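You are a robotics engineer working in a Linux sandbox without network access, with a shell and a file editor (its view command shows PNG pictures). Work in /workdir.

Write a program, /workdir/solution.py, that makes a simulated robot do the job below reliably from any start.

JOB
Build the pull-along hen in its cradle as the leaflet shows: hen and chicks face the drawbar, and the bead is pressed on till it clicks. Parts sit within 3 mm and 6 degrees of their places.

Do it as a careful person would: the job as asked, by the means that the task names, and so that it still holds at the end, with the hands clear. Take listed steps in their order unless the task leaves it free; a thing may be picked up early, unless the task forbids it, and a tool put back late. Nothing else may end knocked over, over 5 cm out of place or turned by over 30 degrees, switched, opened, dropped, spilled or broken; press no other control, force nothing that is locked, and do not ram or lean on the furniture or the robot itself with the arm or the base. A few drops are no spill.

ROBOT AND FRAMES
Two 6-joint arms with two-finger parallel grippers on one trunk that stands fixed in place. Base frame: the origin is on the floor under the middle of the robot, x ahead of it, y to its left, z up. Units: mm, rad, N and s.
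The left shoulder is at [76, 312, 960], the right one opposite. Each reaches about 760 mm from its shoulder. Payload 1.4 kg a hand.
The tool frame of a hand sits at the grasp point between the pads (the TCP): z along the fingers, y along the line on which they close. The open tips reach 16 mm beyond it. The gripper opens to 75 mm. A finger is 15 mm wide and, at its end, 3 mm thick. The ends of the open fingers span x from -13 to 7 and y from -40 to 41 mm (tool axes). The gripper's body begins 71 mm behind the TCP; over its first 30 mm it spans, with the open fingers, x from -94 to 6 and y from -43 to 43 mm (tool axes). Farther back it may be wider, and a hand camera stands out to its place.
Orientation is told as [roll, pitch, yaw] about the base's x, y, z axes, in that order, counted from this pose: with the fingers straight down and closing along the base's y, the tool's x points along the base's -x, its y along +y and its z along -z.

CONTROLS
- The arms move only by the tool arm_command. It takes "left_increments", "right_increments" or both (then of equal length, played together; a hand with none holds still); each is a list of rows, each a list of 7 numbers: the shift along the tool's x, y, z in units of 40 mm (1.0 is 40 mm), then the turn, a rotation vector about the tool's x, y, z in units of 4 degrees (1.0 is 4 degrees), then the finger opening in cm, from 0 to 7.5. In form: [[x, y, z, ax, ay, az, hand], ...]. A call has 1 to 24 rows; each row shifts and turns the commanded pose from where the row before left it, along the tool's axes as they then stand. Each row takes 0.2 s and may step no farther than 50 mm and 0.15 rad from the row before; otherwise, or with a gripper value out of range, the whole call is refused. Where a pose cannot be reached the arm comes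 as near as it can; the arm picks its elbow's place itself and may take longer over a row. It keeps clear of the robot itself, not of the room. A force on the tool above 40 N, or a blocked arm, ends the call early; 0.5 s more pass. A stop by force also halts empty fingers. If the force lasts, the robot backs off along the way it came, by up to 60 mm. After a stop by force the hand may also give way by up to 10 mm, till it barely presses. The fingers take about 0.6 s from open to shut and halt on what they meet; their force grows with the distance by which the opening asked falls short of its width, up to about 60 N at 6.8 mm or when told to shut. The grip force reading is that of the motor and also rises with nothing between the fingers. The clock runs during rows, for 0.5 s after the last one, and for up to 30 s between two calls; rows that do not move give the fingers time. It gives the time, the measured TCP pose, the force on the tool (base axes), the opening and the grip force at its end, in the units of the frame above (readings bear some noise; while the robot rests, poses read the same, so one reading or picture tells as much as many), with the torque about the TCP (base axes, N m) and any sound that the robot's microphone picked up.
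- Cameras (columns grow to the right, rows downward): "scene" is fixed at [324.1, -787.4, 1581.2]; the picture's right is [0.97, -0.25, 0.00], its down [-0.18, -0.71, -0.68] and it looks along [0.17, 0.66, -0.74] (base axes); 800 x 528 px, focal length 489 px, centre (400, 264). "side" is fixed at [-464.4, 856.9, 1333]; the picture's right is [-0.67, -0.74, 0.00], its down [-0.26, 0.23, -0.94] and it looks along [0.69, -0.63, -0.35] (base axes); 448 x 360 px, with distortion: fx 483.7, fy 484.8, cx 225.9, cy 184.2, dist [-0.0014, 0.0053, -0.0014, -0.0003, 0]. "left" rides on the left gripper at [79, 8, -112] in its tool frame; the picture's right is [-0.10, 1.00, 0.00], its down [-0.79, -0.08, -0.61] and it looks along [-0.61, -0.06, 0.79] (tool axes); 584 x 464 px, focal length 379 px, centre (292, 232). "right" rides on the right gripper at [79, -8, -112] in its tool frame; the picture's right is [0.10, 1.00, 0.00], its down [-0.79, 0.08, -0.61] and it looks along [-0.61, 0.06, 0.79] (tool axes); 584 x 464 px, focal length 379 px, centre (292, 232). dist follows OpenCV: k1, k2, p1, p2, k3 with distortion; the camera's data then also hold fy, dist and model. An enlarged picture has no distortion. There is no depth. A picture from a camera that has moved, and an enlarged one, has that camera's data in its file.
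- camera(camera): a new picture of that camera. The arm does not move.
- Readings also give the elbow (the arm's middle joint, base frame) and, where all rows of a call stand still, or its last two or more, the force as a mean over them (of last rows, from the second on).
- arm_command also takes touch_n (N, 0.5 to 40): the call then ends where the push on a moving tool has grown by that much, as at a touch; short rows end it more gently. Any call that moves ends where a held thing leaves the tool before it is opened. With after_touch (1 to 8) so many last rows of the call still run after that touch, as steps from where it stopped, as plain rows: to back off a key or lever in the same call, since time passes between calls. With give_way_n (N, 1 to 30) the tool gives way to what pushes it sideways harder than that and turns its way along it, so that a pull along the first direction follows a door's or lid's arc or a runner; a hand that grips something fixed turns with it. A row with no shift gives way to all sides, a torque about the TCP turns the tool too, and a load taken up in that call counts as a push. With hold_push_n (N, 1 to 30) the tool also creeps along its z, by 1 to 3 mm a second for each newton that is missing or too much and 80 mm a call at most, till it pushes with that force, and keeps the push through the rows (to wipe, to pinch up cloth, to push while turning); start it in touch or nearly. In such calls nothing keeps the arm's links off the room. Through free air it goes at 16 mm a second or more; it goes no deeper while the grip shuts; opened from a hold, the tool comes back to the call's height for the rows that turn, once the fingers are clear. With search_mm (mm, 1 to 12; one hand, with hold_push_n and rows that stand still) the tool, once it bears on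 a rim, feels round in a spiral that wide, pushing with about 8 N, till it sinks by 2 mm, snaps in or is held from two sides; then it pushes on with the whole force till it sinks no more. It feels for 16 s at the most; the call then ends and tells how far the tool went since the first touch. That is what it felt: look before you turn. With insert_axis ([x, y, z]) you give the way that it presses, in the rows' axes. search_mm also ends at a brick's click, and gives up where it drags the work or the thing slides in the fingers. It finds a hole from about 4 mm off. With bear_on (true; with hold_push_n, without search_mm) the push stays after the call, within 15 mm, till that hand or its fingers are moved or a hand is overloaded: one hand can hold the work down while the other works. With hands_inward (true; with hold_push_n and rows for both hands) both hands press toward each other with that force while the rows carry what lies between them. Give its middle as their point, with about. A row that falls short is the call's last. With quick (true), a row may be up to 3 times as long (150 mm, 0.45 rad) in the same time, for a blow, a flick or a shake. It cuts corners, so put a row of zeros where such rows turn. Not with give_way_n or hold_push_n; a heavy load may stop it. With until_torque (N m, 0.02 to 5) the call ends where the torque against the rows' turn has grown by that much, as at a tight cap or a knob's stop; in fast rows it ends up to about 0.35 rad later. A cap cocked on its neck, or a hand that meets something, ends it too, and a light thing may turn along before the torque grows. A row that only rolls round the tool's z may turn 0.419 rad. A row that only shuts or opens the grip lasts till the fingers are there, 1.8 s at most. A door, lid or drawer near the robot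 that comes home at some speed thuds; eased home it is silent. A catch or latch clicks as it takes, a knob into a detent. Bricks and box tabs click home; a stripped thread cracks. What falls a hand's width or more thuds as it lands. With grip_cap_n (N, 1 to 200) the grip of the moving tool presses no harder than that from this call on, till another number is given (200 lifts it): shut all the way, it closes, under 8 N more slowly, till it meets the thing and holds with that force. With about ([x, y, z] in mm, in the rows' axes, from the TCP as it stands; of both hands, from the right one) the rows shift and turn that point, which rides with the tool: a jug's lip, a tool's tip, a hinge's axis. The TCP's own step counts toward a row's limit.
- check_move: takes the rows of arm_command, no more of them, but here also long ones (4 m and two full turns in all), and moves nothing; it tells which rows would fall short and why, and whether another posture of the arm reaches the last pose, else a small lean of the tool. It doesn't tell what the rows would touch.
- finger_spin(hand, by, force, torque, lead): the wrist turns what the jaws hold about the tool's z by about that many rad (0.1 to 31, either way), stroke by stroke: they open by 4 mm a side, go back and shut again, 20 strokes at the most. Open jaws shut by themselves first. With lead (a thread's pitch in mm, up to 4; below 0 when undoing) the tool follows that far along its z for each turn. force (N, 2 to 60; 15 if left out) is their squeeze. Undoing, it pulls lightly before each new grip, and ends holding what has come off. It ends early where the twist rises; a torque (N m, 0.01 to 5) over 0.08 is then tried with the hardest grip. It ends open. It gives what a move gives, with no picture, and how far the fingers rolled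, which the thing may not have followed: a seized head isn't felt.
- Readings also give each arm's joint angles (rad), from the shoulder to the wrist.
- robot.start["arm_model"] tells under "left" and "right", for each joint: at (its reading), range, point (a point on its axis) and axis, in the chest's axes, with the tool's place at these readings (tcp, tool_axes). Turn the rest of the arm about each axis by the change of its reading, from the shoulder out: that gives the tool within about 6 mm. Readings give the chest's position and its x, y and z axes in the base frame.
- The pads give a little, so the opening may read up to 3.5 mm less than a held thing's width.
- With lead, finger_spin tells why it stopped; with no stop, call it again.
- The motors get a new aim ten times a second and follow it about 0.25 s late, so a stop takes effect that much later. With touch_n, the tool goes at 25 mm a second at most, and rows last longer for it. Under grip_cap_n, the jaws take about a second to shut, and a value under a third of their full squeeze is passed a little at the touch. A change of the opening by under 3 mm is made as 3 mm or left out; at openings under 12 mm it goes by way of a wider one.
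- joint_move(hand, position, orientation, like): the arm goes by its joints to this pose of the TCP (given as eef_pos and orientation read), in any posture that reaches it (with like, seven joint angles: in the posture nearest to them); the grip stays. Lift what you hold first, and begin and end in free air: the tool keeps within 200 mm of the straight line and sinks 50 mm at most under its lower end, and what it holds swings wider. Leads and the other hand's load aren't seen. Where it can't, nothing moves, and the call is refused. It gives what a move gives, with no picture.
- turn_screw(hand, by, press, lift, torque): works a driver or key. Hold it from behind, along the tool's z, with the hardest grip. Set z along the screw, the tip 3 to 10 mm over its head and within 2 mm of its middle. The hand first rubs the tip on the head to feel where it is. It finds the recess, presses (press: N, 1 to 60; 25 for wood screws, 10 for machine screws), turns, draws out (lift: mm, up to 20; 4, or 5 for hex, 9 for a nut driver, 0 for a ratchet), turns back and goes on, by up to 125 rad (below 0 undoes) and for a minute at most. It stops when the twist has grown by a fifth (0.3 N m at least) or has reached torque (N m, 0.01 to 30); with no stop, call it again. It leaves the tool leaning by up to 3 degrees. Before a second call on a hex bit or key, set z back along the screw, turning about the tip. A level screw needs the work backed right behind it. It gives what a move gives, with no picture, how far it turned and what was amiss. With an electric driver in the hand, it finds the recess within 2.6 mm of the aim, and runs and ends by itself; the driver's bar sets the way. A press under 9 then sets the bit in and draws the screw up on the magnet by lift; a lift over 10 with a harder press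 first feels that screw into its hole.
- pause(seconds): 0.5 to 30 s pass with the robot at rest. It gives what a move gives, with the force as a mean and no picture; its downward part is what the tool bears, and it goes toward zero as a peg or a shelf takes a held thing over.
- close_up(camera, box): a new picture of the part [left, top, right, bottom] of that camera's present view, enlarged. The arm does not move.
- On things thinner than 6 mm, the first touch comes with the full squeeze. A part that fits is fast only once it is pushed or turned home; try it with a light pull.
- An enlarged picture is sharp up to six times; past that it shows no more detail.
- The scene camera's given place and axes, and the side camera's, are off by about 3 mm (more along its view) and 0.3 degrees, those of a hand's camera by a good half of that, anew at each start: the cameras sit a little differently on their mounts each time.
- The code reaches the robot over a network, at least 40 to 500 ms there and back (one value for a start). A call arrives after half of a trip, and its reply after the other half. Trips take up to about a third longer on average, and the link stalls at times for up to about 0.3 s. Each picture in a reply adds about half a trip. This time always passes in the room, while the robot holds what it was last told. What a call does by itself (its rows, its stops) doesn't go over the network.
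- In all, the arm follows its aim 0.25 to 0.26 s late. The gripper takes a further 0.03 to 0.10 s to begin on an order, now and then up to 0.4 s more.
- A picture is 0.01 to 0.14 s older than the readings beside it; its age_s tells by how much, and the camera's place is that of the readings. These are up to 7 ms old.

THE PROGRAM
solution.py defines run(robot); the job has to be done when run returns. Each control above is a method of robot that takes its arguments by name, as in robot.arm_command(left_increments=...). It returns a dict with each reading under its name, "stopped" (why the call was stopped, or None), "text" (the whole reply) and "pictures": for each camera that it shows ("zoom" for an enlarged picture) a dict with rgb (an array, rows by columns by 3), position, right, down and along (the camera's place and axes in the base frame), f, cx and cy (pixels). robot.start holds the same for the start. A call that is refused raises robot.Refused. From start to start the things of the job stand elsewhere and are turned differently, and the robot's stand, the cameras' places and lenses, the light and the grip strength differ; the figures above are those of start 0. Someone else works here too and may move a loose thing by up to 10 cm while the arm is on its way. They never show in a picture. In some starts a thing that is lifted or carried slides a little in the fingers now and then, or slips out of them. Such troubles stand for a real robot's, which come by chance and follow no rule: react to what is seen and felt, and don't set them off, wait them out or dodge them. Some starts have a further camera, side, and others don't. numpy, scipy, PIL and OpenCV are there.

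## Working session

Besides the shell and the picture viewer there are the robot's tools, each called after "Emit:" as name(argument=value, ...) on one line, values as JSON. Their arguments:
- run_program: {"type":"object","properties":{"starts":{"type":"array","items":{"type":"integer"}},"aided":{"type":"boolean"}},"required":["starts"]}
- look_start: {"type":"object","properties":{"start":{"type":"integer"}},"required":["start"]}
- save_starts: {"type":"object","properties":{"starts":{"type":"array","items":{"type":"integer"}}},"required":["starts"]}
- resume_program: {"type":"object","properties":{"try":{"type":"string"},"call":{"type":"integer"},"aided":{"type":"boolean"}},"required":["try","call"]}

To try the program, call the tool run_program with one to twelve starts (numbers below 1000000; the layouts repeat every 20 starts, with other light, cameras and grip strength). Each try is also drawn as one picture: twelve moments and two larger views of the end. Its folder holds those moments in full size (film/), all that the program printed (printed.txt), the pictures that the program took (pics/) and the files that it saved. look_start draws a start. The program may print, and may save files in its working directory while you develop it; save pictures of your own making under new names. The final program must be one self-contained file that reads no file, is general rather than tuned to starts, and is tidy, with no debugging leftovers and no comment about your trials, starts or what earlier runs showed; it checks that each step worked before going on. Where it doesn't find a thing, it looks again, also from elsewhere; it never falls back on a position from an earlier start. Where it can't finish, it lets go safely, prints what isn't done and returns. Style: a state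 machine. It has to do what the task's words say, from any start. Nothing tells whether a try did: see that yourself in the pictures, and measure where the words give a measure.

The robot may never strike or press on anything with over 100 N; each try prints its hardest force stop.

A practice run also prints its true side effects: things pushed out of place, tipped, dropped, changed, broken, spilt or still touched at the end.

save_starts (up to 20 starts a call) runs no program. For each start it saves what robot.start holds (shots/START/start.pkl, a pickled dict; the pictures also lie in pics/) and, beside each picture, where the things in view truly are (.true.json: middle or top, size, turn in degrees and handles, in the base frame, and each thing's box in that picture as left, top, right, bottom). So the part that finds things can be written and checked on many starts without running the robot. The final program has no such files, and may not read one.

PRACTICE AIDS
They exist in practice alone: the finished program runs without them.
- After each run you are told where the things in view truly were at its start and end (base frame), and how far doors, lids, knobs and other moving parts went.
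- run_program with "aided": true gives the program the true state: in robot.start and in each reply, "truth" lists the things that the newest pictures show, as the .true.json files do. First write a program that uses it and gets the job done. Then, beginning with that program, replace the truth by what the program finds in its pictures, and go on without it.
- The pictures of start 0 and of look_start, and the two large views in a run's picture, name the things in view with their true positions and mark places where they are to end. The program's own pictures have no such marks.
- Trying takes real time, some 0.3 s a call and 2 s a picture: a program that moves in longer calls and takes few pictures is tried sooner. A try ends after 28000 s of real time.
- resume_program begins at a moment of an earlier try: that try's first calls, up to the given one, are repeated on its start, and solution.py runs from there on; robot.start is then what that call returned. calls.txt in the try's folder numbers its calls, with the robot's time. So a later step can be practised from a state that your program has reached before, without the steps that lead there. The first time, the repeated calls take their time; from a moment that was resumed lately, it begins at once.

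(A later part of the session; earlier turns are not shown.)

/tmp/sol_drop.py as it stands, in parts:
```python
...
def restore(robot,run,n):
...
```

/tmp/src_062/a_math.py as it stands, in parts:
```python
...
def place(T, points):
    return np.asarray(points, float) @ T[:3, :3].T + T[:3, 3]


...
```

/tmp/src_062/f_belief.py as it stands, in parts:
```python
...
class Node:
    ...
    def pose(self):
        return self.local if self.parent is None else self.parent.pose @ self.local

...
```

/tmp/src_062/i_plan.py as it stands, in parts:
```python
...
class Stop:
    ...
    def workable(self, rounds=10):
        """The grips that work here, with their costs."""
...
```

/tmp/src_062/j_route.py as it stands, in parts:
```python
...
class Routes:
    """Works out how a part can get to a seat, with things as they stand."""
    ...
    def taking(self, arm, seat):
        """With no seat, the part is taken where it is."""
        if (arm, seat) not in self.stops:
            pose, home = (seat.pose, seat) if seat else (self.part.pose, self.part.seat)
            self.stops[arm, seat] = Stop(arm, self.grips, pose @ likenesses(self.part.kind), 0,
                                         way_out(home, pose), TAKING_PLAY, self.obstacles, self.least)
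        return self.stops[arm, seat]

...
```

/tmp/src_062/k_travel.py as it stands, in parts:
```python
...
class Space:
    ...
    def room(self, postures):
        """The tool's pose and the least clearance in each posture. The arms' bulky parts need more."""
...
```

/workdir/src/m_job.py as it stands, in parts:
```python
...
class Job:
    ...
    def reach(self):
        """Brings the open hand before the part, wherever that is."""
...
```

View /tmp/a.png

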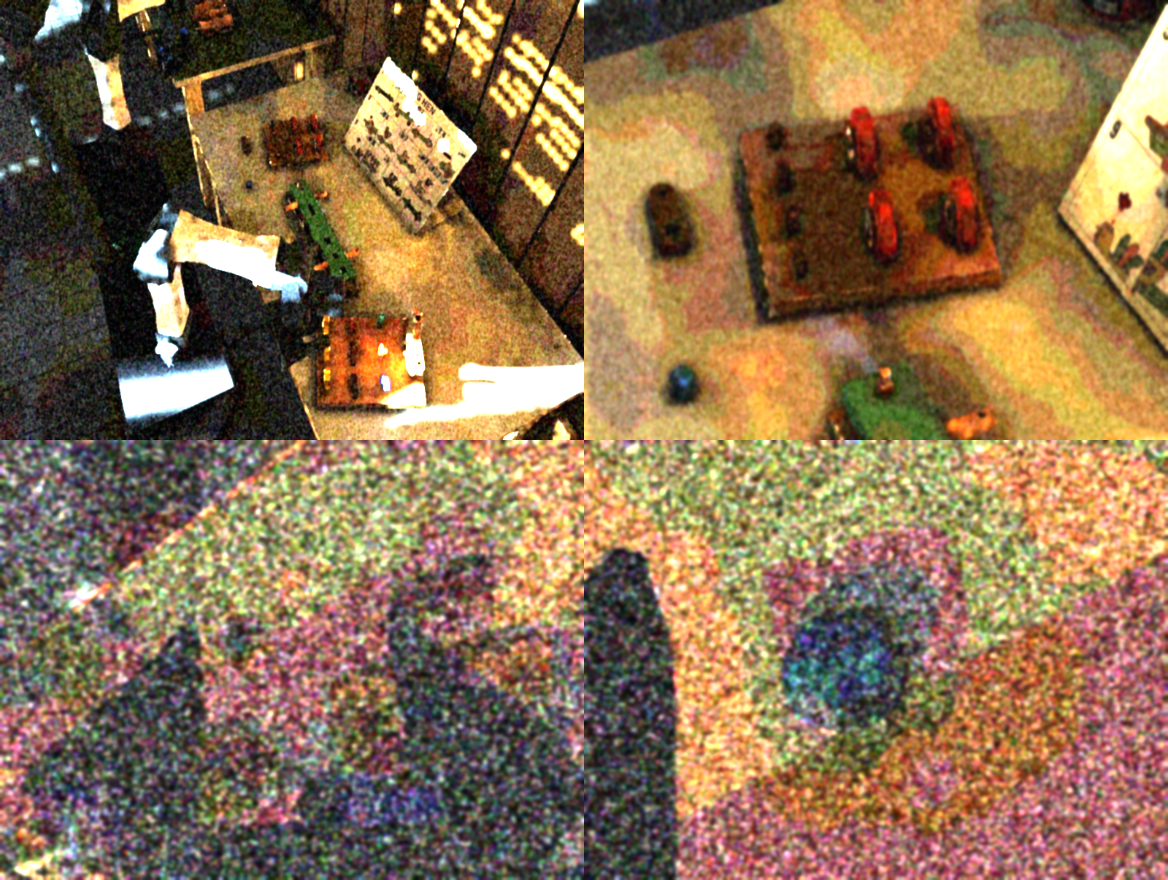

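```bash
cd /workdir && sed -n 135,390p src/j_route.py
```

```text
def room_between_hands(relative, giver_widths, taker_widths):
    """Clearance while one hand comes in and the other leaves; relative is the taker seen from the giver."""
    room = np.zeros(len(relative))
    for width in np.unique(np.round(giver_widths)):
        chosen = np.round(giver_widths) == width
        tools, shut = relative[chosen], taker_widths[chosen] - 1.5
        holding, leaving = hand_as_obstacle(width - 1.5), hand_as_obstacle(width + LEAVING_PLAY)
        room[chosen] = least_room(
            [(holding, tools, shut)]
            + [(holding, tools @ frame(-back * Z), shut + 1.5 + TAKING_PLAY) for back in (0, 12, BACK_OFF)]
            + [(leaving, frame(back * Z) @ tools, shut) for back in (0, 12, BACK_OFF)], 1.5)
    return room


class Move:
    """The next thing to do with a part, and the cost of the whole route that it begins.

    The arm takes the part with this grip: where it lies, or from the other hand, which first goes to
    the meeting pose. With no grip, the arm holds the part and leaves it at this pose in the seat.
    With a drag, the part only serves as a handle to move its tray by that much.
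    """

    def __init__(self, cost=np.inf, arm=None, grip=None, width=None, meeting=None, seat=None, pose=None, drag=None):
        self.cost, self.arm, self.grip, self.width = cost, arm, grip, width
        self.meeting, self.seat, self.pose, self.drag = meeting, seat, pose, drag


def draw(costs, count):
    """Numbers drawn at random, the cheap ones more often."""
    odds = np.exp((costs.min() - costs) / 2)
    return np.random.default_rng(len(costs)).choice(len(costs), count, p=odds / odds.sum())


def grip_pairs(holds, wanted, kind):
    """Pairs of grips that leave each other room: the hold's number, the other grip, its width, their cost."""
    turns = likenesses(kind)
    picks = np.c_[draw(holds.costs, 15000), draw(wanted.costs, 15000)[::-1], draw(np.zeros(len(turns)), 15000)]
    hold, want, twin = np.unique(picks, axis=0).T
    grips, cost = turns[twin] @ wanted.frames[want], holds.costs[hold] + wanted.costs[want]
    relative = np.linalg.inv(holds.frames)[hold] @ grips
    palms = hand_balls(relative, 0 * cost)[:, PALM]
    good = np.nonzero(hand_as_obstacle(30).clearance(palms[:, ::2], BULK_ROOM + 6) > BULK_ROOM + 5)[0]
    good = good[np.argsort(cost[good])[:4000]]
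    room = room_between_hands(relative[good], holds.widths[hold[good]], wanted.widths[want[good]])
    cost[good] += 8 * np.exp(-room / 2.5)
    good = good[room > 1.5]
    return hold[good], grips[good], wanted.widths[want[good]], cost[good]


def handovers(giver, holds, wanted, kind, obstacles, most):
    """The best moves by which the other hand gets a wanted grip, by the number of the giver's hold."""
    found = {}
    if not (len(holds.costs) and len(wanted.costs)):
        return found
    hold, grips, widths, costs = grip_pairs(holds, wanted, kind)
    if not len(costs):
        return found
    random = np.random.default_rng(0)
    tools = frames(random.uniform([380, -160, 830], [480, 120, 930], (15000, 3)),
                   Rotation.random(15000, random_state=0).as_matrix())
    effort = strain(giver, tools) + (tools[:, 2, 3] - 830) / 90 + np.where(tools[:, 2, 2] < 0.3, 0, np.inf)
    at, pair = draw(2 * effort, 60000), draw(costs, 60000)
    takers = tools[at] @ (np.linalg.inv(holds.frames)[hold] @ grips)[pair]
    cost = costs[pair] + effort[at] + strain(giver.other, takers) + HANDOVER_COST
    fresh = (k for k in np.argsort(cost)[:np.isfinite(cost).sum()] if hold[pair[k]] not in found)
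    for k in itertools.islice(fresh, 5 * most + 300):
        hands = [(giver, tools[at[k]]), (giver.other, takers[k])]
        if between_balls(*(bulk_balls(*hand) for hand in hands)) > BULK_ROOM and all(
                obstacles.clearance(balls, 20) > 15 and room_at_trunk(balls[:len(HAND)]) > 15
                for balls in (arm_balls(arm, T @ frame(-back * Z), 50) for arm, T in hands for back in (0, 70))):
            found[hold[pair[k]]] = Move(cost[k], giver.other, grips[pair[k]], widths[pair[k]], tools[at[k]])
            if len(found) == most:
                break
    return found


class Routes:
    """Works out how a part can get to a seat, with things as they stand."""

    def __init__(self, cell, part, least):
        self.cell, self.part, self.least = cell, part, least
        self.grips = grips_for(part.kind, part.fallen)
        self.obstacles, self.holder, self.stops = cell.obstacles(cell.riding_on(part)), part.holder, {}
        if self.holder:
            self.hold = Grips([inv(part.local)], [self.holder.gap + 1.5], [0.0])

    def taking(self, arm, seat):
        """With no seat, the part is taken where it is."""
        if (arm, seat) not in self.stops:
            pose, home = (seat.pose, seat) if seat else (self.part.pose, self.part.seat)
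            self.stops[arm, seat] = Stop(arm, self.grips, pose @ likenesses(self.part.kind), 0,
                                         way_out(home, pose), TAKING_PLAY, self.obstacles, self.least)
        return self.stops[arm, seat]

    def leaving(self, arm, seat, grips):
        if (arm, seat, grips) not in self.stops:
            poses, costs = seat.variants(leaning=grips is not self.grips)
            self.stops[arm, seat, grips] = Stop(arm, grips, poses, costs, seat.way_from(poses), LEAVING_PLAY,
                                                self.obstacles, self.least)
        return self.stops[arm, seat, grips]

    def unheld(self, arm, seat, side, tool):
        """Whether work at a seat leaves the other hand no room to hold the chassis down, where it should."""
        return bool(seat and seat.hold) and holding_pose(self.cell, arm.other, side * seat.hold, [tool]) is None

    def carried(self, source, seat, limit):
        """The best way for one arm to take the part and leave it in a seat."""
        best = Move(limit)
        for arm in self.cell.arms.values():
            if self.holder is arm and source is None:
                grips, stops = self.hold, [self.leaving(arm, seat, self.hold)]
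            elif (source or not self.holder) and np.isfinite(self.taking(arm, source).cost).any():
                grips, stops = self.grips, [self.taking(arm, source), self.leaving(arm, seat, self.grips)]
            else:
                continue
            cost, grip, chosen = best_grip(grips, stops, best.cost)
            if np.isinf(cost):
                continue
            poses, tool = [stop.poses[k] for stop, k in zip(stops, chosen)], grips.frames[grip]
            cost += UNHELD_COST * self.unheld(arm, seat, 1, poses[-1] @ tool)
            if cost < best.cost and len(stops) == 1:
                best = Move(cost, arm, seat=seat, pose=inv(seat.pose) @ poses[0])
            elif cost < best.cost and not self.unheld(arm, source or self.part.seat, -1, poses[0] @ tool):
                best = Move(cost, arm, likenesses(self.part.kind)[chosen[0]] @ tool, grips.widths[grip])
        return best if best.arm else Move()

    def relayed(self, relay, seat, limit):
        """The same by way of another seat."""
        onward = self.carried(relay, seat, limit - RELAY_COST)
        if not onward.arm:
            return Move()
        move = self.carried(None, relay, limit - RELAY_COST - onward.cost)
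        move.cost += onward.cost + RELAY_COST
        return move

    def passed(self, giver, seat, count):
        """The same from hand to hand, so many times."""
        kind = self.part.kind
        holds = self.hold if self.holder else self.taking(giver, None).workable()
        if not len(holds.costs):
            return Move()
        taker = giver.other if count % 2 else giver
        wanted = self.leaving(taker, seat, self.grips).workable()
        for _ in range(count - 1):
            taker = taker.other
            back = handovers(taker, self.grips, wanted, kind, self.obstacles, 120)
            wanted = Grips(self.grips.frames[[*back]], self.grips.widths[[*back]], [*map(cost_of, back.values())])
        for hold, move in handovers(giver, holds, wanted, kind, self.obstacles, 1).items():
            if self.holder:
                return move
            return Move(move.cost, giver, likenesses(kind)[holds.origins[hold]] @ holds.frames[hold], holds.widths[hold])
        return Move()

    def first_move(self, seat, relays, limit=np.inf):
        """Longer routes are only looked into while no short one comes at a fair cost."""
        givers = [self.holder] if self.holder else self.cell.arms.values()
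        best = self.carried(None, seat, limit)
        for relay in relays:
            if best.cost > FAIR_COST:
                best = min(best, self.relayed(relay, seat, min(best.cost, limit)), key=cost_of)
        for count in (1, 2, 3):
            if min(best.cost, limit) > FAIR_COST + count * HANDOVER_COST:
                best = min([best] + [self.passed(giver, seat, count) for giver in givers], key=cost_of)
        return best


def cost_of(move):
    return move.cost


def flank(hen, wings, side):
    """How far one side of the hen stands out with its wing home, and how far it does now."""
    for seat in wings:
        if seat.hold == side:
            home = abs(seat.local[0, 3]) + seat.part.shape.points[:, 0].max()
            return home, home + seat.misfit(seat.part.pose)[0]
    return HEN_FLANK, HEN_FLANK


def squeezing_grips(middle, width):
    """Grips across the hen, in its frame, that bear on the wings and pass clear of the pegs and the head."""
    pegs = np.array([(0, y, PEG_HEIGHT) for y in PEGS])
    tools = np.array([frame(pegs.mean(0) + (middle, y, z), tool_axes(slanted(angle), side * X)) @ frame([0, 0, 6 - TIP])
                      for y in range(-20, 21, 4) for z in range(0, 13, 3) for angle in range(180, 361, 6)
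                      for side in (1, -1)])
    x, _, z = np.moveaxis([place(inv(tool), pegs) for tool in tools], -1, 0)
    back, front, _, _ = finger_at(z)
    room = np.max([z - TIP, x - front, 0.74 * (back - x)], 0).min(1)
    pads = (tools @ [0, 0, TIP - 6, 1])[:, 1:3] - pegs.mean(0)[1:]
    cost = np.linalg.norm(pads, axis=1) / 5 + 8 * np.exp(-(room - 3.5) / 1.5)
    palms = hand_balls(tools, np.zeros(len(tools)))[:, PALM]
    good = (room > 5.5) & (Obstacles([(SHAPES["hen"], np.eye(4))]).clearance(palms, 12) > 9)
    return Grips(tools[good], np.full(good.sum(), width), cost[good])


def laying_pose(cell, part):
    """A tool pose that lays the held part on a free place of the table, as flat as may be."""
    arm, random, count = part.holder, np.random.default_rng(0), 6000
    tools = frames(random.uniform([390, -260, 0], [450, 120, 0], (count, 3)),
                   Rotation.random(count, random_state=0).as_matrix())
    hand = hand_balls(tools, np.full(count, arm.gap + PAD_GIVE + TAKING_PLAY))
    heights = (tools @ part.local)[:, 2] @ np.c_[part.shape.sparse, np.ones(len(part.shape.sparse))].T
    tools[:, 2, 3] = TABLE + 1 - np.minimum(heights.min(1), (hand[..., 2] - hand[..., 3]).min(1) - 2)
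    cost = strain(arm, tools, 25 * Z) + tools[:, 2, 3] + heights.max(1) / 2 + heights.mean(1) / 2
    obstacles = cell.obstacles([part])
    for k in np.argsort(cost)[:min(200, np.isfinite(cost).sum())]:
        around = np.r_[place(tools[k] @ part.local, part.shape.middle)[:2], TABLE + 10]
        if (obstacles.coarse.query(around)[0] > part.shape.radius + 25
                and obstacles.clearance(hand_balls(shifted(tools[k], 6 * Z), arm.gap + 2 * TAKING_PLAY)) > 5):
            return tools[k]
    raise Setback(f"there is no room to lay the {part.kind} down")


DRAG_LENGTH = 44.0


def towed(thing, at, shift):
    """How a thing on a flat top moves, in ten steps, while a point of it is drawn along."""
    middle, motions = place(thing.pose, thing.shape.middle), [np.eye(4)]
    inertia = np.sum(np.ptp(thing.shape.points, axis=0) ** 2) / 12
    for here in at + np.outer(range(10), shift / 10):
        lever = (here - place(motions[-1], middle)) * [1, 1, 0]
        spin = np.cross(lever, shift / 10) / (lever @ lever + inertia)
        motions.append(frame(here + shift / 10, rot(spin)) @ frame(-here) @ motions[-1])
    return np.array(motions[1:])


def dragging_move(cell, part):
    """Another part by which to drag the tray to where this one can be taken, and the move that does so."""
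    tray, base = part.parent, part.parent.base
    middle = place(tray.pose, tray.shape.middle)
    arm = min(cell.arms.values(), key=lambda arm: np.linalg.norm(arm.chain.foot - middle))
    obstacles = cell.obstacles(cell.riding_on(tray))

    def holds(thing):
        return Routes(cell, thing, 0.4).taking(arm, None).workable()

    def effort(drag):
        tray.base = drag @ base
        room = obstacles.coarse.query(place(tray.pose, tray.shape.sparse))[0].min()
        cost, tray.base = holds(part).costs.min(initial=np.inf) if room > 8 else np.inf, base
        return cost

    best = None, Move()
    for handle in cell.riding_on(tray)[1:]:
        grips, at = holds(handle), handle.pose[:3, 3]
        for angle in range(75, 286, 15) if len(grips.costs) else ():
            half, most, drag = towed(tray, at, turn(Z, angle) @ (DRAG_LENGTH * X))[[4, 7, 9]]
            tools = handle.pose @ likenesses(handle.kind)[grips.origins] @ grips.frames
            cost = grips.costs + strain(arm, drag @ tools)
            k = cost.argmin()
            cost = cost[k] + effort(most) + effort(drag)
            if cost < best[1].cost and obstacles.clearance(hand_balls(np.array([half, drag]) @ tools[k], np.full(2, 30)), 9).min() > 8:
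                best = handle, Move(cost, arm, inv(handle.pose) @ tools[k], grips.widths[k], drag=drag)
    return best
```

```bash
cd /workdir && cat src/i_plan.py; cat dev/lie.py
```

```text
# ---------------------------------------------------------------- keeping clear

TIP, LEAFLET_FRONT, BULK_ROOM = 16.0, 672.0, 36.0
TRUNK_FRONT, TRUNK_TOP = 160.0, 960.0
CAMERA_AT = np.array([79.0, 0.0, -112.0])


def finger_at(z):
    """The finger's span along the tool's x, and its inner and outer face, at some z."""
    return [np.interp(-z, -FINGER[:, 0], column) for column in FINGER[:, 1:].T]


def fill_hand():
    """Balls that fill a shut hand: middle, radius, and the way each goes as the hand opens."""
    balls, z = [], TIP - 1.3
    while z > -62:
        back, front, inner, outer = finger_at(z)
        r = (outer - inner) / 2
        for x in np.linspace(back + r, front - 0.8 * r, int((front - back) / (1.3 * r)) + 1):
            balls += [(x, side * (inner + r), z, 1.05 * r, side) for side in (1, -1)]
        z -= 1.2 * r
    balls += [(x, y, -80, 11, 0) for x in np.linspace(-85, -4, 6) for y in np.linspace(-34, 34, 5)]
    balls += [(x, y, -90, 16, 0) for x in (-80, -44, -9) for y in (-29, 0, 29)]
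    balls += [(-44, 0, z, 42, 0) for z in (-125, -160, -195)]
    balls += [(80, y, -112, 17, 0) for y in (-8, 8)] + [(x, 0, -112, 12, 0) for x in (15, 35, 55)]
    return np.array(balls)


HAND = fill_hand()
PALM = HAND[:, 4] == 0


def hand_balls(tools, gaps):
    """The hand's balls (x, y, z, radius) for some tool poses and openings."""
    local = HAND[:, :3] + np.multiply.outer(np.asarray(gaps) / 2, np.outer(HAND[:, 4], Y))
    middles = local @ np.swapaxes(tools[..., :3, :3], -1, -2) + tools[..., None, :3, 3]
    return np.concatenate([middles, np.broadcast_to(HAND[:, 3:4], middles.shape[:-1] + (1,))], -1)


def limb_balls(arm, q):
    return np.array([(*(start + (end - start) * (k + 1) / count), radius)
                     for (start, end), (radius, length) in zip(arm.chain.limbs(q), LIMBS.values())
                     for count in [round(length / 38)] for k in range(count)])


def arm_balls(arm, tool, gap):
    return np.vstack([hand_balls(tool, gap), limb_balls(arm, arm.chain.solve(tool)[0])])


def bulk_balls(arm, tool):
    """An arm without its fingers."""
    return np.vstack([hand_balls(tool, 0.0)[PALM], limb_balls(arm, arm.chain.solve(tool)[0])])


def between_balls(these, those):
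    """The least distance between two sets of balls; the first may be a stack of sets."""
    far = np.linalg.norm(these[..., None, :3] - those[:, :3], axis=-1)
    return (far - these[..., None, 3] - those[:, 3]).min((-1, -2))


def room_in_cell(balls, depth):
    """The room above the table and before the leaflet, which leans somewhere beyond that depth."""
    x, y, z, radius = np.moveaxis(balls, -1, 0)
    leaflet = np.maximum(depth + 0.3 * (z - TABLE) - x, np.maximum(y - 110, -320 - y))
    return np.minimum(z - TABLE, leaflet) - radius


def room_at_trunk(balls):
    return (np.maximum(balls[..., 0] - TRUNK_FRONT, balls[..., 2] - TRUNK_TOP) - balls[..., 3]).min(-1)


class Obstacles:
    """Some bodies, each a (shape, pose) pair, in a cell of some depth or by themselves."""

    def __init__(self, bodies, depth=None):
        self.depth = depth
        self.fine, self.coarse = (
            cKDTree(np.concatenate([place(pose, getattr(shape, grain)) for shape, pose in bodies] + [[0 * Z]]),
                    balanced_tree=False, compact_nodes=False) for grain in ("cloud", "sparse"))

    def clearance(self, balls, most=6.0):
        """The least room around each set of balls."""
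        room = np.minimum(room_in_cell(balls, self.depth), most) if self.depth else np.full(balls.shape[:-1], float(most))
        radii = balls.reshape(-1, *balls.shape[-2:])[0, :, 3]
        for tree, low, high in ((self.fine, 0, 4), (self.fine, 4, 8), (self.coarse, 8, 20),
                                (self.coarse, 20, 99)):
            chosen = (radii > low) & (radii <= high)
            if chosen.any():
                far = tree.query(balls[..., chosen, :3], eps=0.05,
                                 distance_upper_bound=radii[chosen].max() + most)[0]
                room[..., chosen] = np.minimum(room[..., chosen], far - radii[chosen])
        return room.min(-1)


# ---------------------------------------------------------------- choosing grips

def slanted(degrees):
    """A direction in the plane of an upright part, from its front round to its top."""
    return turn(X, degrees) @ Y


# For each kind: a point between the pads, the line on which they close, and a cost.
PINCHES = {
    "wheel": [((0, 0, 0), Y, 0), ((3, 0, 2), Y, 0.5), ((3, 0, 6), Y, 1.2), ((0, 0, 21), X, 1.5)],
    "pin": [((0, 0, 27.7), Y, 0), ((0, 0, 30.7), Y, 0.5)],
    "bar": [((0, y, z), X, 0.02 * abs(y - 19) + 0.4 * (z - 6)) for y in (6, 19, 32) for z in (6, 7.5, 9)],
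    "bead": [((0, 0, 10.5), Y, 0)],
    "hen": [((0, y, z), X, 0) for y, z in ((40, 106), (-20, 66), (18, 72), (44, 60), (-46, 62))]
           + [((x, 46.9, 106.7), slanted(-22), 1) for x in (-4, 4)] + [((x, 5, 46.5), Y, 6) for x in (-19, 19)],
    "wing": [((0, y, z), X, 0) for y, z in ((4, 10), (17, 9), (-18, 7), (2, -11), (20, -5), (-14, -5))]
            + [((x, -0.6, 8), slanted(-9), 1.5 + 0.2 * abs(x)) for x in (-2.5, 0, 2.5)]
            + [((x, 6, 1), slanted(105), 1 + 0.2 * abs(x)) for x in (-5.5, -4, -2.5, 0, 2.5, 4, 5.5)]
            + [((x, 7.5, -1), slanted(79.5), 14) for x in (-2.5, 2.5)],
    "teal": [((0, -2, 44), X, 0), ((0, -1, 26), X, 0.3), ((0, -1, 10), X, 0.5), ((0, -2, 39.4), Y, 1),
             ((0, -2, 45), Y, 1.2), ((0, -0.3, 10), Y, 1), ((0, -0.6, 16), Y, 1)],
    "orange": [((0, -12, 44), X, 0), ((0, -4, 26), X, 0.3), ((0, -1, 10), X, 0.5),
               ((0, -9.5, 37.4), slanted(21), 1), ((0, -11, 43), slanted(10), 1.2), ((0, -12, 45), slanted(21), 1.2),
               ((0, -1.5, 10), slanted(10), 1), ((0, -2.5, 16), slanted(12), 1)],
    "blue": [((0, -19, 32), X, 0), ((0, -7, 19), X, 0.3), ((0, -2, 6), X, 0.5), ((0, -12, 26), slanted(45), 1),
             ((0, -17, 30), slanted(41), 1), ((0, -2.5, 10), slanted(18), 1)],
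    "comb": [((0, 0.4, 13), X, 0), ((0, 0.4, 9.5), Y, 1.5)],
    "chick": [((0, 7.5, 36), X, 0), ((0, 0, 15), X, 0), ((0, 0, 15.5), Y, 2), ((0, 1, 30), slanted(10), 3)],
}
# Further pinches, for a part that has fallen.
SPARE_PINCHES = {
    "pin": [((0, 0, 10), Y, 3), ((0, 0, PIN_LENGTH / 2), Z, 6)],
    "bar": [((0, y, 5), Z, 2) for y in (-9, 19, 32)],
    "hen": [((0, 0, -10), Y, 5), ((0, -0.5, 1), Y, 5)],
    "wing": [((0, -5.9, -1.3), slanted(96), 3), ((0, 0, 2.8), slanted(27), 4), ((0, 6.1, -2.3), slanted(48), 4)],
    "teal": [((0, -0.8, 27), slanted(6), 3), ((0, 0, -10), Y, 3)],
    "orange": [((0, -4.3, 25.6), slanted(24), 3), ((0, 0, -10), Y, 3)],
    "blue": [((0, -9.2, 21), slanted(39), 3), ((0, 0, -10), Y, 3)],
    "comb": [((0, 0.4, 6), Z, 2), ((0, 0, -8.5), Y, 3), ((0, 5.8, 2.8), slanted(48), 5), ((0, -5.9, 2.3), slanted(132), 5)],
    "chick": [((0, 1.1, 9.4), slanted(12), 3), ((0, 0, -10), Y, 3), ((0, -2.4, 15.9), slanted(153), 5)],
}
ROUND = ("wheel", "pin", "bead")
GRIP_DEPTHS = ((5.0, 0.6), (10.0, 0.0))


class Grips:
    """Some ways to hold a part: tool frames in its own frame, their widths and their costs."""

    def __init__(self, frames, widths, costs, origins=None):
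        self.frames, self.widths, self.costs = np.array(frames), np.array(widths), np.array(costs)
        self.origins = origins


def pad_contacts(points):
    """Where closing fingers meet points given in the tool's axes, and how far from opposite.

    None where a finger would only catch them with its edge or its root.
    """
    x, y, z = points[points[:, 2] < TIP + 0.7].T
    back, front, inner, _ = finger_at(z)
    within = np.minimum(TIP - z, np.minimum(x - back, front - x))
    faces, patches = [], []
    for side in (1, -1):
        height = np.where(within > -0.7, side * y - inner, -np.inf)
        faces.append(side * height.max())
        patches.append(np.c_[x, z][(height > height.max() - 0.6) & (within > 1.5) & (z > TIP - 32)])
    if len(patches[0]) and len(patches[1]):
        return faces, np.arctan2(cKDTree(patches[0]).query(patches[1])[0].min(), faces[0] - faces[1]) / DEGREE
    return None


def approaches(point, closing, cost, fallen):
    """Points and directions for a pinch, with their costs; a lying part is also pinched nearer its top."""
    start = unit(np.cross(closing, Y if abs(closing[0]) > 0.5 else X))
    ways = [turn(closing, angle) @ start for angle in range(0, 360, 3)]
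    yield from ((point, way, cost) for way in ways)
    for x in (-4, -2.5, 2.5, 4) if fallen and point[0] == closing[0] == 0 else ():
        yield from ((point + x * X, way, cost + 0.4 * abs(x)) for way in ways[::2] if way[0] * np.sign(x) < -0.4)


@lru_cache(None)
def grips_for(kind, fallen):
    """Every approach to every pinch with which the pads get a fair hold."""
    shape, found = SHAPES[kind], []
    for pinch in PINCHES[kind] + SPARE_PINCHES.get(kind, []) * fallen:
        for (point, way, cost), side, (depth, extra) in itertools.product(approaches(*pinch, fallen), (1, -1), GRIP_DEPTHS):
            tool = (frame(point, tool_axes(way, side * pinch[1]))
                    @ frame([-0.7 * np.mean(finger_at(TIP - depth)[:2]), 0, depth - TIP]))
            x, _, z = place(inv(tool), shape.sparse).T
            if np.any((z < -60) & (x > -100) & ((x < 12) | (z < -90))):
                continue
            contacts = pad_contacts(place(inv(tool), shape.cloud))
            if contacts and contacts[1] < 10.5:
                (high, low), skew = contacts
                found.append((tool @ frame([0, (high + low) / 2, 0]), high - low,
                              cost + extra + max(skew - 5, 0) / 3))
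    return Grips(*zip(*found))


@lru_cache(None)
def likenesses(kind):
    """The turns that leave a part looking the same."""
    if kind == "wheel":
        return np.array([frame(R=turn(X, a) @ turn(Z, b)) for a in range(0, 360, 12) for b in (0, 180)])
    if kind in ROUND:
        return np.array([frame(R=turn(Z, a)) for a in range(0, 360, 12)])
    if kind == "bar":
        return np.array([frame(), frame(BAR_THICKNESS * Z, turn(Y, 180))])
    return np.eye(4)[None]


def nearest_likeness(kind, pose):
    turns = likenesses(kind)
    return turns[(turns[:, :3, :3] * pose[:3, :3]).sum((1, 2)).argmax()]


BACK_OFF, HOVER = 30.0, 5.0
TAKING_PLAY, LEAVING_PLAY = 10.0, 7.0
LEAST_ROOM = 4.0


def strain(arm, tools, ways=(0, 0, 0)):
    """What it costs an arm to work at some tool poses: more near its mishaps, endless where it cannot."""
    q, room = arm.reach(tools)
    room = np.min([room, arm.reach(tools @ frame(-BACK_OFF * Z))[1] + 3, arm.reach(shifted(tools, ways))[1]], 0)
    cost = 0.35 * (q[:, 4] - np.pi / 2) ** 2 + 0.1 * q[:, 5] ** 2 + 0.8 * (1 + tools[:, 2, 2])
    cost += sum(2.5 * np.exp(-(strides(tools, mishap) / 40) ** 2) for mishap in arm.mishaps)
    return np.where(room > LEAST_ROOM, cost + 10 * np.exp((LEAST_ROOM - np.maximum(room, 0)) / 5.5), np.inf)


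def least_room(checks, least):
    """The least clearance over some checks, each (obstacles, tool poses, openings)."""
    room = np.full(len(checks[0][1]), 6.0)
    for obstacles, tools, gaps in checks:
        left = room > least
        if left.any():
            room[left] = np.minimum(room[left], obstacles.clearance(hand_balls(tools[left], gaps[left])))
    return room


class Stop:
    """What it costs one arm to take or leave a part somewhere, by grip and by the part's pose.

    ways are the shifts that free the part from those poses.
    Clearance is only worked out when asked for.
    """

    def __init__(self, arm, grips, poses, costs, ways, play, obstacles, least):
        self.grips, self.poses, self.play = grips, poses, play
        self.ways = np.broadcast_to(ways, (len(poses), 3))
        self.obstacles, self.least = obstacles, least
        self.cost = np.full((len(grips.frames), len(poses)), np.inf)
        self.checked = np.zeros(self.cost.shape, bool)
        for k, pose in enumerate(poses):
            tools = pose @ grips.frames
            sane = (tools[:, 2, 2] < 0.25) & (tools[:, 2] @ [*CAMERA_AT, 1] > TABLE + 18)
            sane[sane] = arm.reach(tools[sane])[1] > LEAST_ROOM
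            if sane.any():
                self.cost[sane, k] = strain(arm, tools[sane], self.ways[k])
        self.cost += costs

    def check(self, grips, poses):
        fresh = ~self.checked[grips, poses] & np.isfinite(self.cost[grips, poses])
        grips, poses = grips[fresh], poses[fresh]
        self.checked[grips, poses] = True
        tools, shut = self.poses[poses] @ self.grips.frames[grips], self.grips.widths[grips] - 1.5
        wide = shut + 1.5 + self.play
        room = least_room([(self.obstacles, at, gaps) for at, gaps in (
            (tools, wide), (tools, shut), (tools @ frame(-0.4 * BACK_OFF * Z), wide),
            (tools @ frame(-BACK_OFF * Z), wide), (shifted(tools, self.ways[poses] / 2), shut),
            (shifted(tools, self.ways[poses]), shut))], self.least)
        self.cost[grips, poses] += np.where(room > self.least, 6 * np.exp(-room / 1.6), np.inf)

    def workable(self, rounds=10):
        """The grips that work here, with their costs."""
        every = np.arange(len(self.cost))
        for _ in range(rounds):
            self.check(every, (self.cost + ~self.checked * 0.5).argmin(1))
        cost = np.where(self.checked, self.cost, np.inf)
        good = np.isfinite(cost.min(1))
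        return Grips(self.grips.frames[good], self.grips.widths[good], (self.grips.costs + cost.min(1))[good],
                     cost.argmin(1)[good])


def best_grip(grips, stops, limit=np.inf):
    """The cheapest grip for some stops: its cost, its number, and the pose chosen at each stop."""
    for effort in itertools.count():
        hoped = [stop.cost + ~stop.checked * 0.02 * effort for stop in stops]
        total = grips.costs + sum(cost.min(1) for cost in hoped)
        order = np.argsort(total)[:60]
        order = order[total[order] < limit]
        if not len(order):
            return np.inf, None, None
        chosen = np.array([cost[order].argmin(1) for cost in hoped])
        if all(stop.checked[order[0], pose] for stop, pose in zip(stops, chosen[:, 0])):
            return total[order[0]], order[0], chosen[:, 0]
        left = np.ones(len(order), bool)
        for stop, poses in zip(stops[::-1], chosen[::-1]):
            stop.check(order[left], poses[left])
            left &= np.isfinite(stop.cost[order, poses])
"lie.py n seed kinds...: random lying poses, is there a grip / a route"
from t18 import *
import lib
from scipy.spatial import ConvexHull
@lru_cache(None)
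def rests(kind):
    sh=SHAPES[kind];H=ConvexHull(sh.points);c=sh.cloud.mean(0);out=[]
    for n in np.unique(H.equations.round(2),axis=0):
        R=tool_axes(-unit(n[:3]),Y+.3*X+.1*Z).T;P=(sh.points-c)@R.T;low=P[P[:,2]<P[:,2].min()+.5][:,:2]
        try: m=-ConvexHull(low,qhull_options='QJ').equations[:,2].max()
        except Exception: continue
        if m>-.01: out.append((P[:,2].min(),m,frame([0,0,-(sh.points@R.T)[:,2].min()],R)))
    out.sort(key=lambda o:-o[0]);return [o[2] for o in out if o[0]>out[0][0]*1.25]
NAMES=dict(wheel=['rear right wheel','front left wheel'],pin=['rear right linchpin','front left linchpin'],bar=['drawbar'],bead=['bead'],hen=['hen'],wing=['right wing','left wing'],
 blue=['blue feather'],orange=['orange feather'],teal=['teal feather'],comb=['comb'],chick=['first chick','third chick'])
def lay(job,seat,p,rng,near=False):
    cell=job.cell;a=p.pose[:3,3].copy();b=seat.middle
    p.unseat();p.handled=p.fallen=True
    obs=cell.obstacles([p])
    while True:
        via=np.array([430,-20,0]) if rng.random()<.4 else (a+b)/2
        u=rng.random();xy=((a+(via-a)*2*u) if u<.5 else via+(b-via)*(2*u-1))[:2]+rng.normal(0,55,2)
        if os.environ.get('FAR'): xy=rng.uniform([610,-420],[735,250])
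        if near: xy=rng.uniform([380,-260],[450,120])
        if not 335<xy[0]<740: continue
        level=TABLE
        for t in cell.things:
            if t.kind in TRAY_LAYOUT:
                l=place(inv(t.pose),[*xy,750])
                if np.all(l>t.shape.points.min(0)) and np.all(l<t.shape.points.max(0)): level=TABLE+t.shape.points[:,2].max()
        R=rests(p.kind);T=frame(R=turn(Z,rng.uniform(0,360)))@R[rng.integers(len(R)) if p.kind not in('pin','bar','wheel') or rng.random()<.4 else 0]
        T=shifted(T,np.r_[xy-place(T,p.shape.middle)[:2],level])
        pts=place(T,p.shape.cloud);pts=pts[pts[:,2]>level+3]
        if obs.fine.query(pts)[0].min()>1.5: p.put(None,T,STILL);cell.depth=max(cell.depth,pts[:,0].max()+12);return T,level
if __name__=='__main__':
  n,seed=int(sys.argv[1]),int(sys.argv[2]);near=bool(os.environ.get('NEAR'))
  for kind in sys.argv[3:]:
    rng=np.random.default_rng(seed);res=[];t0=time.time()
    for i in range(n):
        st=int(rng.integers(20));job,seat,p=upto(st,NAMES[kind][i%len(NAMES[kind])]);T,level=lay(job,seat,p,rng,near)
        R=Routes(job.cell,p,-1.);g=sum(len(R.taking(a,None).workable().costs) for a in job.cell.arms.values())
        relays=[s.perch for s in job.seats if s.kind==kind and kind in PERCHES and not s.part]
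        c=(0 if os.environ.get('FAST') else R.first_move(seat,relays).cost) if g else np.inf
        for k in range(3):
            if np.isfinite(c): break
            t=time.time()
            try: a,tool,_,sh=best_slide(job.cell,p)
            except Setback as e: print('  ',e);break
            p.put(None,shifted(p.pose,sh),STILL);t=time.time()-t
            c=Routes(job.cell,p,.4).first_move(seat,relays).cost;print('     slide',kind,place(T,p.shape.middle).round(),a.side,sh.round(),'tilt',round(np.degrees(np.arccos(-tool[2,2]))),'->',round(c,1),'t',round(t))
        res.append((g>0,np.isfinite(c)))
        if not np.isfinite(c) or os.environ.get('V'): print('  ',kind,st,place(T,p.shape.middle).round(),'up',T[2,:3].round(),'grips',g,'cost',round(c,1),flush=True)
    print(kind,'grip',np.mean(res,0)[0].round(2),'route',np.mean(res,0)[1].round(2),'t',round(time.time()-t0),flush=True)
```

```bash
cd /workdir && cat dev/lib.py; sed -n '/^def restore/,$p' dev/devhooks.py; cat dev/t18.py; cat dev/drop.py dev/fulldrop.py; ls dev
```

```text
"offline: loads the dev program's code (without experiment) and gives access to a run's shots"
import sys,os;sys.path.insert(0,'/workdir/dev')
from util import *
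import mk
exec(mk.text())
def shots(run):
    "list of dicts: n, cam, view (View with estimated pose), bodies [(owner, shape name, pose)], arms"
    S=pickle.load(open(f'/workdir/runs/{run}/shots.pkl','rb'));F=[c['file'] for c in calls(run) if c['file']];out={}
    for s in S:
        s['file']=F[s['n']-1];out[s['n']]=s
    return out
def view_of(s): return View(load(s['file']),s['pose'],(1,1,1) if s['balance'] is None else s['balance'])
def bodies_of(s): return [(SHAPES[n],T) for o,n,T in s['bodies'] if n]
def restore(robot,run,n):
    class U(pickle.Unpickler):
        def persistent_load(self,p):
            if p=='robot': return robot
            k,v=p.split(':',1)
            if k=='view':
                f,c,w,h=eval(v);return View(dict(rgb=np.zeros((h,w,3)),f=f,cx=c[0]+.5,cy=c[1]+.5),np.eye(4))
            return SHAPES[v] if k=='shape' else globals()[v]
    job=U(open(f'/workdir/runs/{run}/ck/{n}.pkl','rb')).load();DEV['base']=n
    for a in job.cell.arms.values():
        if 'left_eef_pos' in robot.start: a.note(robot.start)
    hen=next(t for t in job.cell.things if t.kind=='hen')
    for old,new in zip(job.seats,leaflet(job.cell.chassis,hen)):
        if not old.part: old.local,old.depth,old.shorts=new.local,new.depth,new.shorts;old.__dict__.pop('perch',None) if not ('perch' in old.__dict__ and old.perch.part) else 0
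    return job
from lib import *
np.set_printoptions(precision=2,suppress=True,linewidth=200)
src=open('/workdir/dev/why.py').read();exec(src[src.index('def why'):src.index("if __name__")])
class Fake:
    def __init__(s,st): s.start=pickle.load(open(f'/workdir/shots/{st}/start.pkl','rb'))
def upto(st,name):
    job=Job(Fake(st));cell=job.cell;G=TRAYS[tuple(truth(st)['walnut drawbar'][0]['centre'][:2])]
    T=dict(cradle=frame([550.2,-100.1,796.7]),tray1=np.array(G[0]),tray2=np.array(G[1]),bar=np.array(G[2]),bead=frame([*G[3],740]))
    for t in cell.things:
        if t.parent is None: t.put(None,T[t.kind],STILL);t.found=True
    for seat in job.seats:
        job.seat=seat;p=next(p for p in cell.things if p.kind==seat.kind and p.seat not in job.seats)
        if seat.name==name: return job,seat,p
        p.unseat();seat.receive(p,STILL)
if __name__=='__main__':
  for st in sys.argv[2:]:
    job,seat,p=upto(int(st),sys.argv[1]);cell=job.cell;R=Routes(cell,p,.4);L,Rr=cell.arms['left'],cell.arms['right']
    print(st,p.pose[:3,3],'yaw',yaw_of(p.pose))
    h=R.taking(Rr,None).workable();pad=(h.frames@[0,0,8,1])[:,:3]
    for key in sorted({(round(w),round(z/8)*8) for w,z in zip(h.widths,pad[:,2])}):
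        m=np.array([(round(w),round(z/8)*8)==key for w,z in zip(h.widths,pad[:,2])]);k=np.argmin(h.costs+99*~m);print('  take',key,m.sum(),h.costs[k].round(1),'dir',h.frames[k,:3,2],'x',h.frames[k,:3,0])
    w=R.leaving(L,seat,R.grips).workable();print('  leave left',len(w.costs),np.sort(w.costs)[:4])
    if len(w.costs):
        hold,g,wd,c=grip_pairs(h,w,p.kind);print('  pairs',len(c),np.sort(c)[:4])
    for n in(1,2,3): print('  passed',n,R.passed(Rr,seat,n).cost)
# practice only: the program lets go of parts in mid-air, to exercise its own recovery
DEV['stop']=0;DEV['dropped']=set();DEV['skipped']=[]
_send2=Arm._send
def send2(self,rows,**kw):
    job=DEV.get('job');part=job and job.held
    if part and part.holder is self and DEV['tag'].split()[0] in('approach','reach') and len(rows)>=6 and job.seat not in DEV['dropped']:
        rng=DEV['rng'];DEV['dropped'].add(job.seat)
        if rng.random()<DEV['odds'].get(part.kind,DEV['odds']['*']):
            k=int(rng.integers(1,len(rows)-2));R=[[*(s/ROW_UNITS),0] for s in rows[:k+2]];R[-1][6]=R[-2][6]=min(self.gap+12,75)/10
            R+=[[0]*6+[R[-1][6]]]
            r=self.robot.arm_command(**{self.side+'_increments':R[:24]});r=self.robot.arm_command(**{self.side+'_increments':[[0]*6+[7.5]]*3})
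            r=self.robot.arm_command(**{self.side+'_increments':[[0]*7]},grip_cap_n=200)
            self.note(r);self.aim,self.pressing=self.read,False
            print('TRUE DROP',job.seat.name,'from',self.pose[:3,3].round(),'gap',self.gap)
            raise Setback('let go in practice')
    _send2(self,rows,**kw)
Arm._send=send2
_finish=Job.finish
def finish(self):
    seat=self.seat
    if seat is None or seat.done: return _finish(self)
    print('TRUE FAILED',seat.name);DEV['skipped'].append(seat.name)
    for s in self.seats:
        if s is seat or s.host.kind==seat.kind or (seat.kind,s.kind)==('bar','bead'): s.done=True
    for t in [t for t in self.cell.things if t.kind==seat.kind and t.fallen and not t.seat and not t.holder and t.kind in('wheel','pin','wing','chick')]: self.cell.things.remove(t)
    for t in [t for t in self.cell.things if not t.known]:
        self.cell.things.remove(t)
        if t.kind!=seat.kind: return State.DONE
    return State.CHOOSE if not self.held else State.DONE
Job.finish=finish
_inspect=Job.inspect
Job.inspect=lambda self:State.FINISH if DEV['skipped'] else _inspect(self)
_search=Job.search
def search(self):
    t=self.suspect;r=_search(self);print('TRUE FOUND',t.kind,place(t.pose,t.shape.middle).round(),'up',t.pose[2,:3],t.seat and t.seat.name);return r
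Job.search=search
def dropping(job,robot,odds):
    DEV.update(job=job,rng=np.random.default_rng(int(abs(robot.start['pictures']['scene']['position'][0])*10) if 'scene' in robot.start['pictures'] else 0),odds=odds)
def body(robot):
    job=Job(robot);dropping(job,robot,{'*':1,'wheel':.35,'pin':.35,'chick':.5,'wing':.6});job.run()
run=devrun(body)
_res.py
_x.py
b
base.py
bench.py
brief.py
calls.py
cases.py
ck.py
costs.py
dets.py
devhooks.py
devparts.py
diag.py
dr.py
drop.py
e_vision_old.py
entries.py
ep058.pkl
errfit.py
errfit2.py
exp1.py
exp10.py
exp11.py
exp12.py
exp2.py
exp3.py
exp4.py
exp5.py
exp6.py
exp7.py
exp8.py
exp9.py
exp_dark.py
fake.py
findtest.py
fk
fric.py
fric2.py
fric3.py
fric4.py
ft.py
full.py
fulldrop.py
gaps.py
hand007.pkl
hand009_2.pkl
hand009_7.pkl
handfit.py
hunt.py
jl.py
k.py
kin0.py
l
lean.py
lib.py
lie.py
light.py
mk.py
mktrays.py
models.py
moves.py
opt.py
paints.py
params.pkl
params0.py
params_v1.pkl
params_v2.pkl
params_v3.pkl
pin_search.py
plantest.py
play.py
plot.py
rec.py
refit.py
replay_cal.py
res
s.py
scenefit.pkl
shapefit.py
shapeopt.py
show.py
simple.py
slides.py
sq.py
st.py
stiff.py
sub.py
t1.py
t10.py
t11.py
t12.py
t13.py
t14.py
t15.py
t16.py
t17.py
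t18.py
t2.py
t3.py
t30.py
t31.py
t32.py
t33.py
t34.py
t35.py
t36.py
t37.py
t38.py
t4.py
t40.py
t41.py
t5.py
t50.py
t51.py
t52.py
t53.py
t54.py
t55.py
t56.py
t57.py
t58.py
t6.py
t7.py
t8.py
t9.py
tamps.py
trays.pkl
util.py
v
weak.py
why.py
worst.py
xlib.py
```

```bash
cd /workdir/dev && cat > t60.py <<'EOF'
from t18 import *
class R0: start={}
job=restore(R0,sys.argv[1],int(sys.argv[2]));cell=job.cell
seat=job.seat=next(s for s in job.seats if not s.done);p=next(t for t in cell.things if t.kind==seat.kind and not t.seat)
pts=place(p.pose,p.shape.points);print(p.kind,pts.min(0),pts.max(0))
for depth in(max(672,pts[:,0].max()+12),900):
    cell.depth=depth
    R=Routes(cell,p,.4)
    for a in cell.arms.values():
        S=R.taking(a,None);n=np.isfinite(S.cost).any(1).sum();w=S.workable()
        tools=p.pose@R.grips.frames;room=a.reach(tools)[1]
        print(depth,a.side,'grips',len(R.grips.frames),'room>0',(room>0).sum(),'>4',(room>4).sum(),'max',room.max().round(1),'reach',n,'workable',len(w.costs),np.sort(w.costs)[:3])
        for k in np.argsort(-room)[:4]: print('    ',room[k].round(1),tools[k,:3,3],tools[k,:3,2],R.grips.widths[k].round(1),a.reach(tools[k:k+1])[0])
EOF
python3 t60.py 062_start115 599; cat ../src/b_kin.py
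```

```text
hen [ 692.2  -398.27  739.48] [ 743.69 -248.21  863.93]
755.6947448903079 left grips 2893 room>0 0 >4 0 max -112.6 reach 0 workable 0 []
     -112.6 [ 704.31 -260.95  765.43] [ 0.92 -0.39  0.01] 49.1 [[ 0.73  1.8   0.43 -0.65  1.89  1.75]]
     -112.8 [ 704.14 -261.49  765.54] [ 0.94 -0.34  0.  ] 49.1 [[ 0.74  1.8   0.43 -0.63  1.96  1.75]]
     -113.0 [ 704.51 -260.42  765.32] [ 0.9  -0.43  0.02] 49.1 [[ 0.71  1.81  0.43 -0.66  1.83  1.74]]
     -113.6 [ 703.99 -262.04  765.65] [ 0.96 -0.29 -0.01] 49.1 [[ 0.75  1.79  0.43 -0.62  2.02  1.76]]
755.6947448903079 right grips 2893 room>0 523 >4 514 max 70.8 reach 464 workable 0 []
     70.8 [ 689.4  -326.18  797.27] [ 0.84 -0.52 -0.15] 33.0 [[ 0.19  1.3   1.34 -0.88  2.3  -1.26]]
     65.3 [ 689.13 -326.69  797.19] [ 0.87 -0.48 -0.14] 33.0 [[ 0.18  1.28  1.39 -0.94  2.24 -1.27]]
     64.3 [ 689.7  -325.69  797.36] [ 0.81 -0.56 -0.16] 33.0 [[ 0.2   1.31  1.28 -0.82  2.36 -1.24]]
     59.4 [ 688.89 -327.2   797.09] [ 0.89 -0.43 -0.13] 33.0 [[ 0.16  1.27  1.44 -1.    2.17 -1.28]]
900 left grips 2893 room>0 0 >4 0 max -112.6 reach 0 workable 0 []
     -112.6 [ 704.31 -260.95  765.43] [ 0.92 -0.39  0.01] 49.1 [[ 0.73  1.8   0.43 -0.65  1.89  1.75]]
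     -112.8 [ 704.14 -261.49  765.54] [ 0.94 -0.34  0.  ] 49.1 [[ 0.74  1.8   0.43 -0.63  1.96  1.75]]
     -113.0 [ 704.51 -260.42  765.32] [ 0.9  -0.43  0.02] 49.1 [[ 0.71  1.81  0.43 -0.66  1.83  1.74]]
     -113.6 [ 703.99 -262.04  765.65] [ 0.96 -0.29 -0.01] 49.1 [[ 0.75  1.79  0.43 -0.62  2.02  1.76]]
900 right grips 2893 room>0 523 >4 514 max 70.8 reach 464 workable 0 []
     70.8 [ 689.4  -326.18  797.27] [ 0.84 -0.52 -0.15] 33.0 [[ 0.19  1.3   1.34 -0.88  2.3  -1.26]]
     65.3 [ 689.13 -326.69  797.19] [ 0.87 -0.48 -0.14] 33.0 [[ 0.18  1.28  1.39 -0.94  2.24 -1.27]]
     64.3 [ 689.7  -325.69  797.36] [ 0.81 -0.56 -0.16] 33.0 [[ 0.2   1.31  1.28 -0.82  2.36 -1.24]]
     59.4 [ 688.89 -327.2   797.09] [ 0.89 -0.43 -0.13] 33.0 [[ 0.16  1.27  1.44 -1.    2.17 -1.28]]


# ---------------------------------------------------------------- kinematics

HAND_DOWN = np.diag([-1.0, 1.0, -1.0])
UPPER_ARM, FOREARM, WRIST_LINK = 264.0, 252.24, 74.0
SHOULDER_OUT, ELBOW_STEP, ELBOW_ZERO, LEAST_BEND = 20.0, 60.0, 0.2402, 0.2
TCP_FROM_WRIST = np.array([44.0, 0.0, 166.3])
JOINT_RANGE = np.array([[-2.583, 3.019], [-1.535, 2.059], [0.035, 3.054],
                        [-1.535, 1.535], [0.2, 2.94], [-2.059, 2.059]])


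def tool_axes(direction, closing):
    """Tool axes with the fingers along a direction, closing as near as may be along another."""
    z = unit(direction)
    y = unit(closing - z * (np.asarray(closing) @ z))
    return np.column_stack([np.cross(y, z), y, z])


class Chain:
    """The links of one arm: joint angles to tool pose and back."""

    def __init__(self, side, foot):
        self.sign = 1.0 if side == "left" else -1.0
        self.foot = np.asarray(foot, float)

    def joints(self, q):
        """A point on each joint's axis, the axes, and the tool's frame."""
        c, s = np.cos(q[0]), -self.sign * np.sin(q[0])
        out, across = np.array([c, s, 0.0]), np.array([-s, c, 0.0])
        pitch = q[1] + q[2] + q[3]
        upper, fore, link, fifth = (out * np.sin(a) + Z * np.cos(a) for a in
                                    (q[1], q[1] + q[2] - ELBOW_ZERO, pitch, pitch + np.pi / 2))
        shoulder = self.foot + SHOULDER_OUT * out
        elbow = shoulder + UPPER_ARM * upper
        bend = elbow + FOREARM * fore
        wrist = bend + WRIST_LINK * link
        z = link * np.sin(q[4]) - self.sign * across * np.cos(q[4])
        y = link * np.cos(q[4]) * self.sign + across * np.sin(q[4])
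        c, s = np.cos(q[5]), -self.sign * np.sin(q[5])
        R = np.column_stack([fifth * c + y * s, y * c - fifth * s, z])
        return (np.array([self.foot, shoulder, elbow, bend, wrist, wrist]),
                np.array([-self.sign * Z, across, across, across, -self.sign * fifth, -self.sign * z]),
                frame(wrist + R @ TCP_FROM_WRIST, R))

    def limbs(self, q):
        """The ends of the upper arm, the elbow's step, the forearm, the wrist and the wrist's motor."""
        (_, shoulder, elbow, bend, wrist, _), axes, _ = self.joints(q)
        step = elbow + ELBOW_STEP * rot(axes[1] * (ELBOW_ZERO - np.pi / 2)) @ unit(bend - elbow)
        return [(shoulder, elbow), (elbow, step), (step, bend), (bend, wrist), (wrist, wrist + 48 * self.sign * axes[4])]

    def tool(self, q):
        return self.joints(q)[2]

    def solve(self, T, zeros=0.0):
        """Joint angles for tool poses, and the room (mm) left to the nearest limit."""
        x, y, z = T[..., :3, 0], T[..., :3, 1], T[..., :3, 2]
        wrist = T[..., :3, 3] - T[..., :3, :3] @ TCP_FROM_WRIST - self.foot
        heading = np.arctan2(wrist[..., 1], wrist[..., 0])
        c, s = np.cos(heading), np.sin(heading)
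        x_out, y_out, z_out, reach = (v[..., 0] * c + v[..., 1] * s for v in (x, y, z, wrist))
        pitch = np.arctan2(z_out, z[..., 2]) % (2 * np.pi)
        r = reach - SHOULDER_OUT - WRIST_LINK * np.sin(pitch)
        h = wrist[..., 2] - WRIST_LINK * np.cos(pitch)
        span = np.hypot(r, h)
        elbow = np.arccos(np.clip((span ** 2 - UPPER_ARM ** 2 - FOREARM ** 2)
                                  / (2 * UPPER_ARM * FOREARM), -1, np.cos(LEAST_BEND)))
        upper = np.arctan2(r, h) - np.arctan2(FOREARM * np.sin(elbow),
                                              UPPER_ARM + FOREARM * np.cos(elbow))
        roll = np.arctan2(y[..., 2] * np.sin(pitch) - y_out * np.cos(pitch),
                          x_out * np.cos(pitch) - x[..., 2] * np.sin(pitch))
        lean = np.arccos(np.clip(self.sign * (z[..., 0] * s - z[..., 1] * c), -1, 1))
        q = np.stack([-self.sign * heading, upper, elbow + ELBOW_ZERO,
                      pitch - upper - elbow - ELBOW_ZERO, lean, -self.sign * roll], -1) - zeros
        slack = np.minimum(q - JOINT_RANGE[:, 0], JOINT_RANGE[:, 1] - q)
        return q, np.minimum(UPPER_ARM + FOREARM - span, 110 * slack.min(-1))
```

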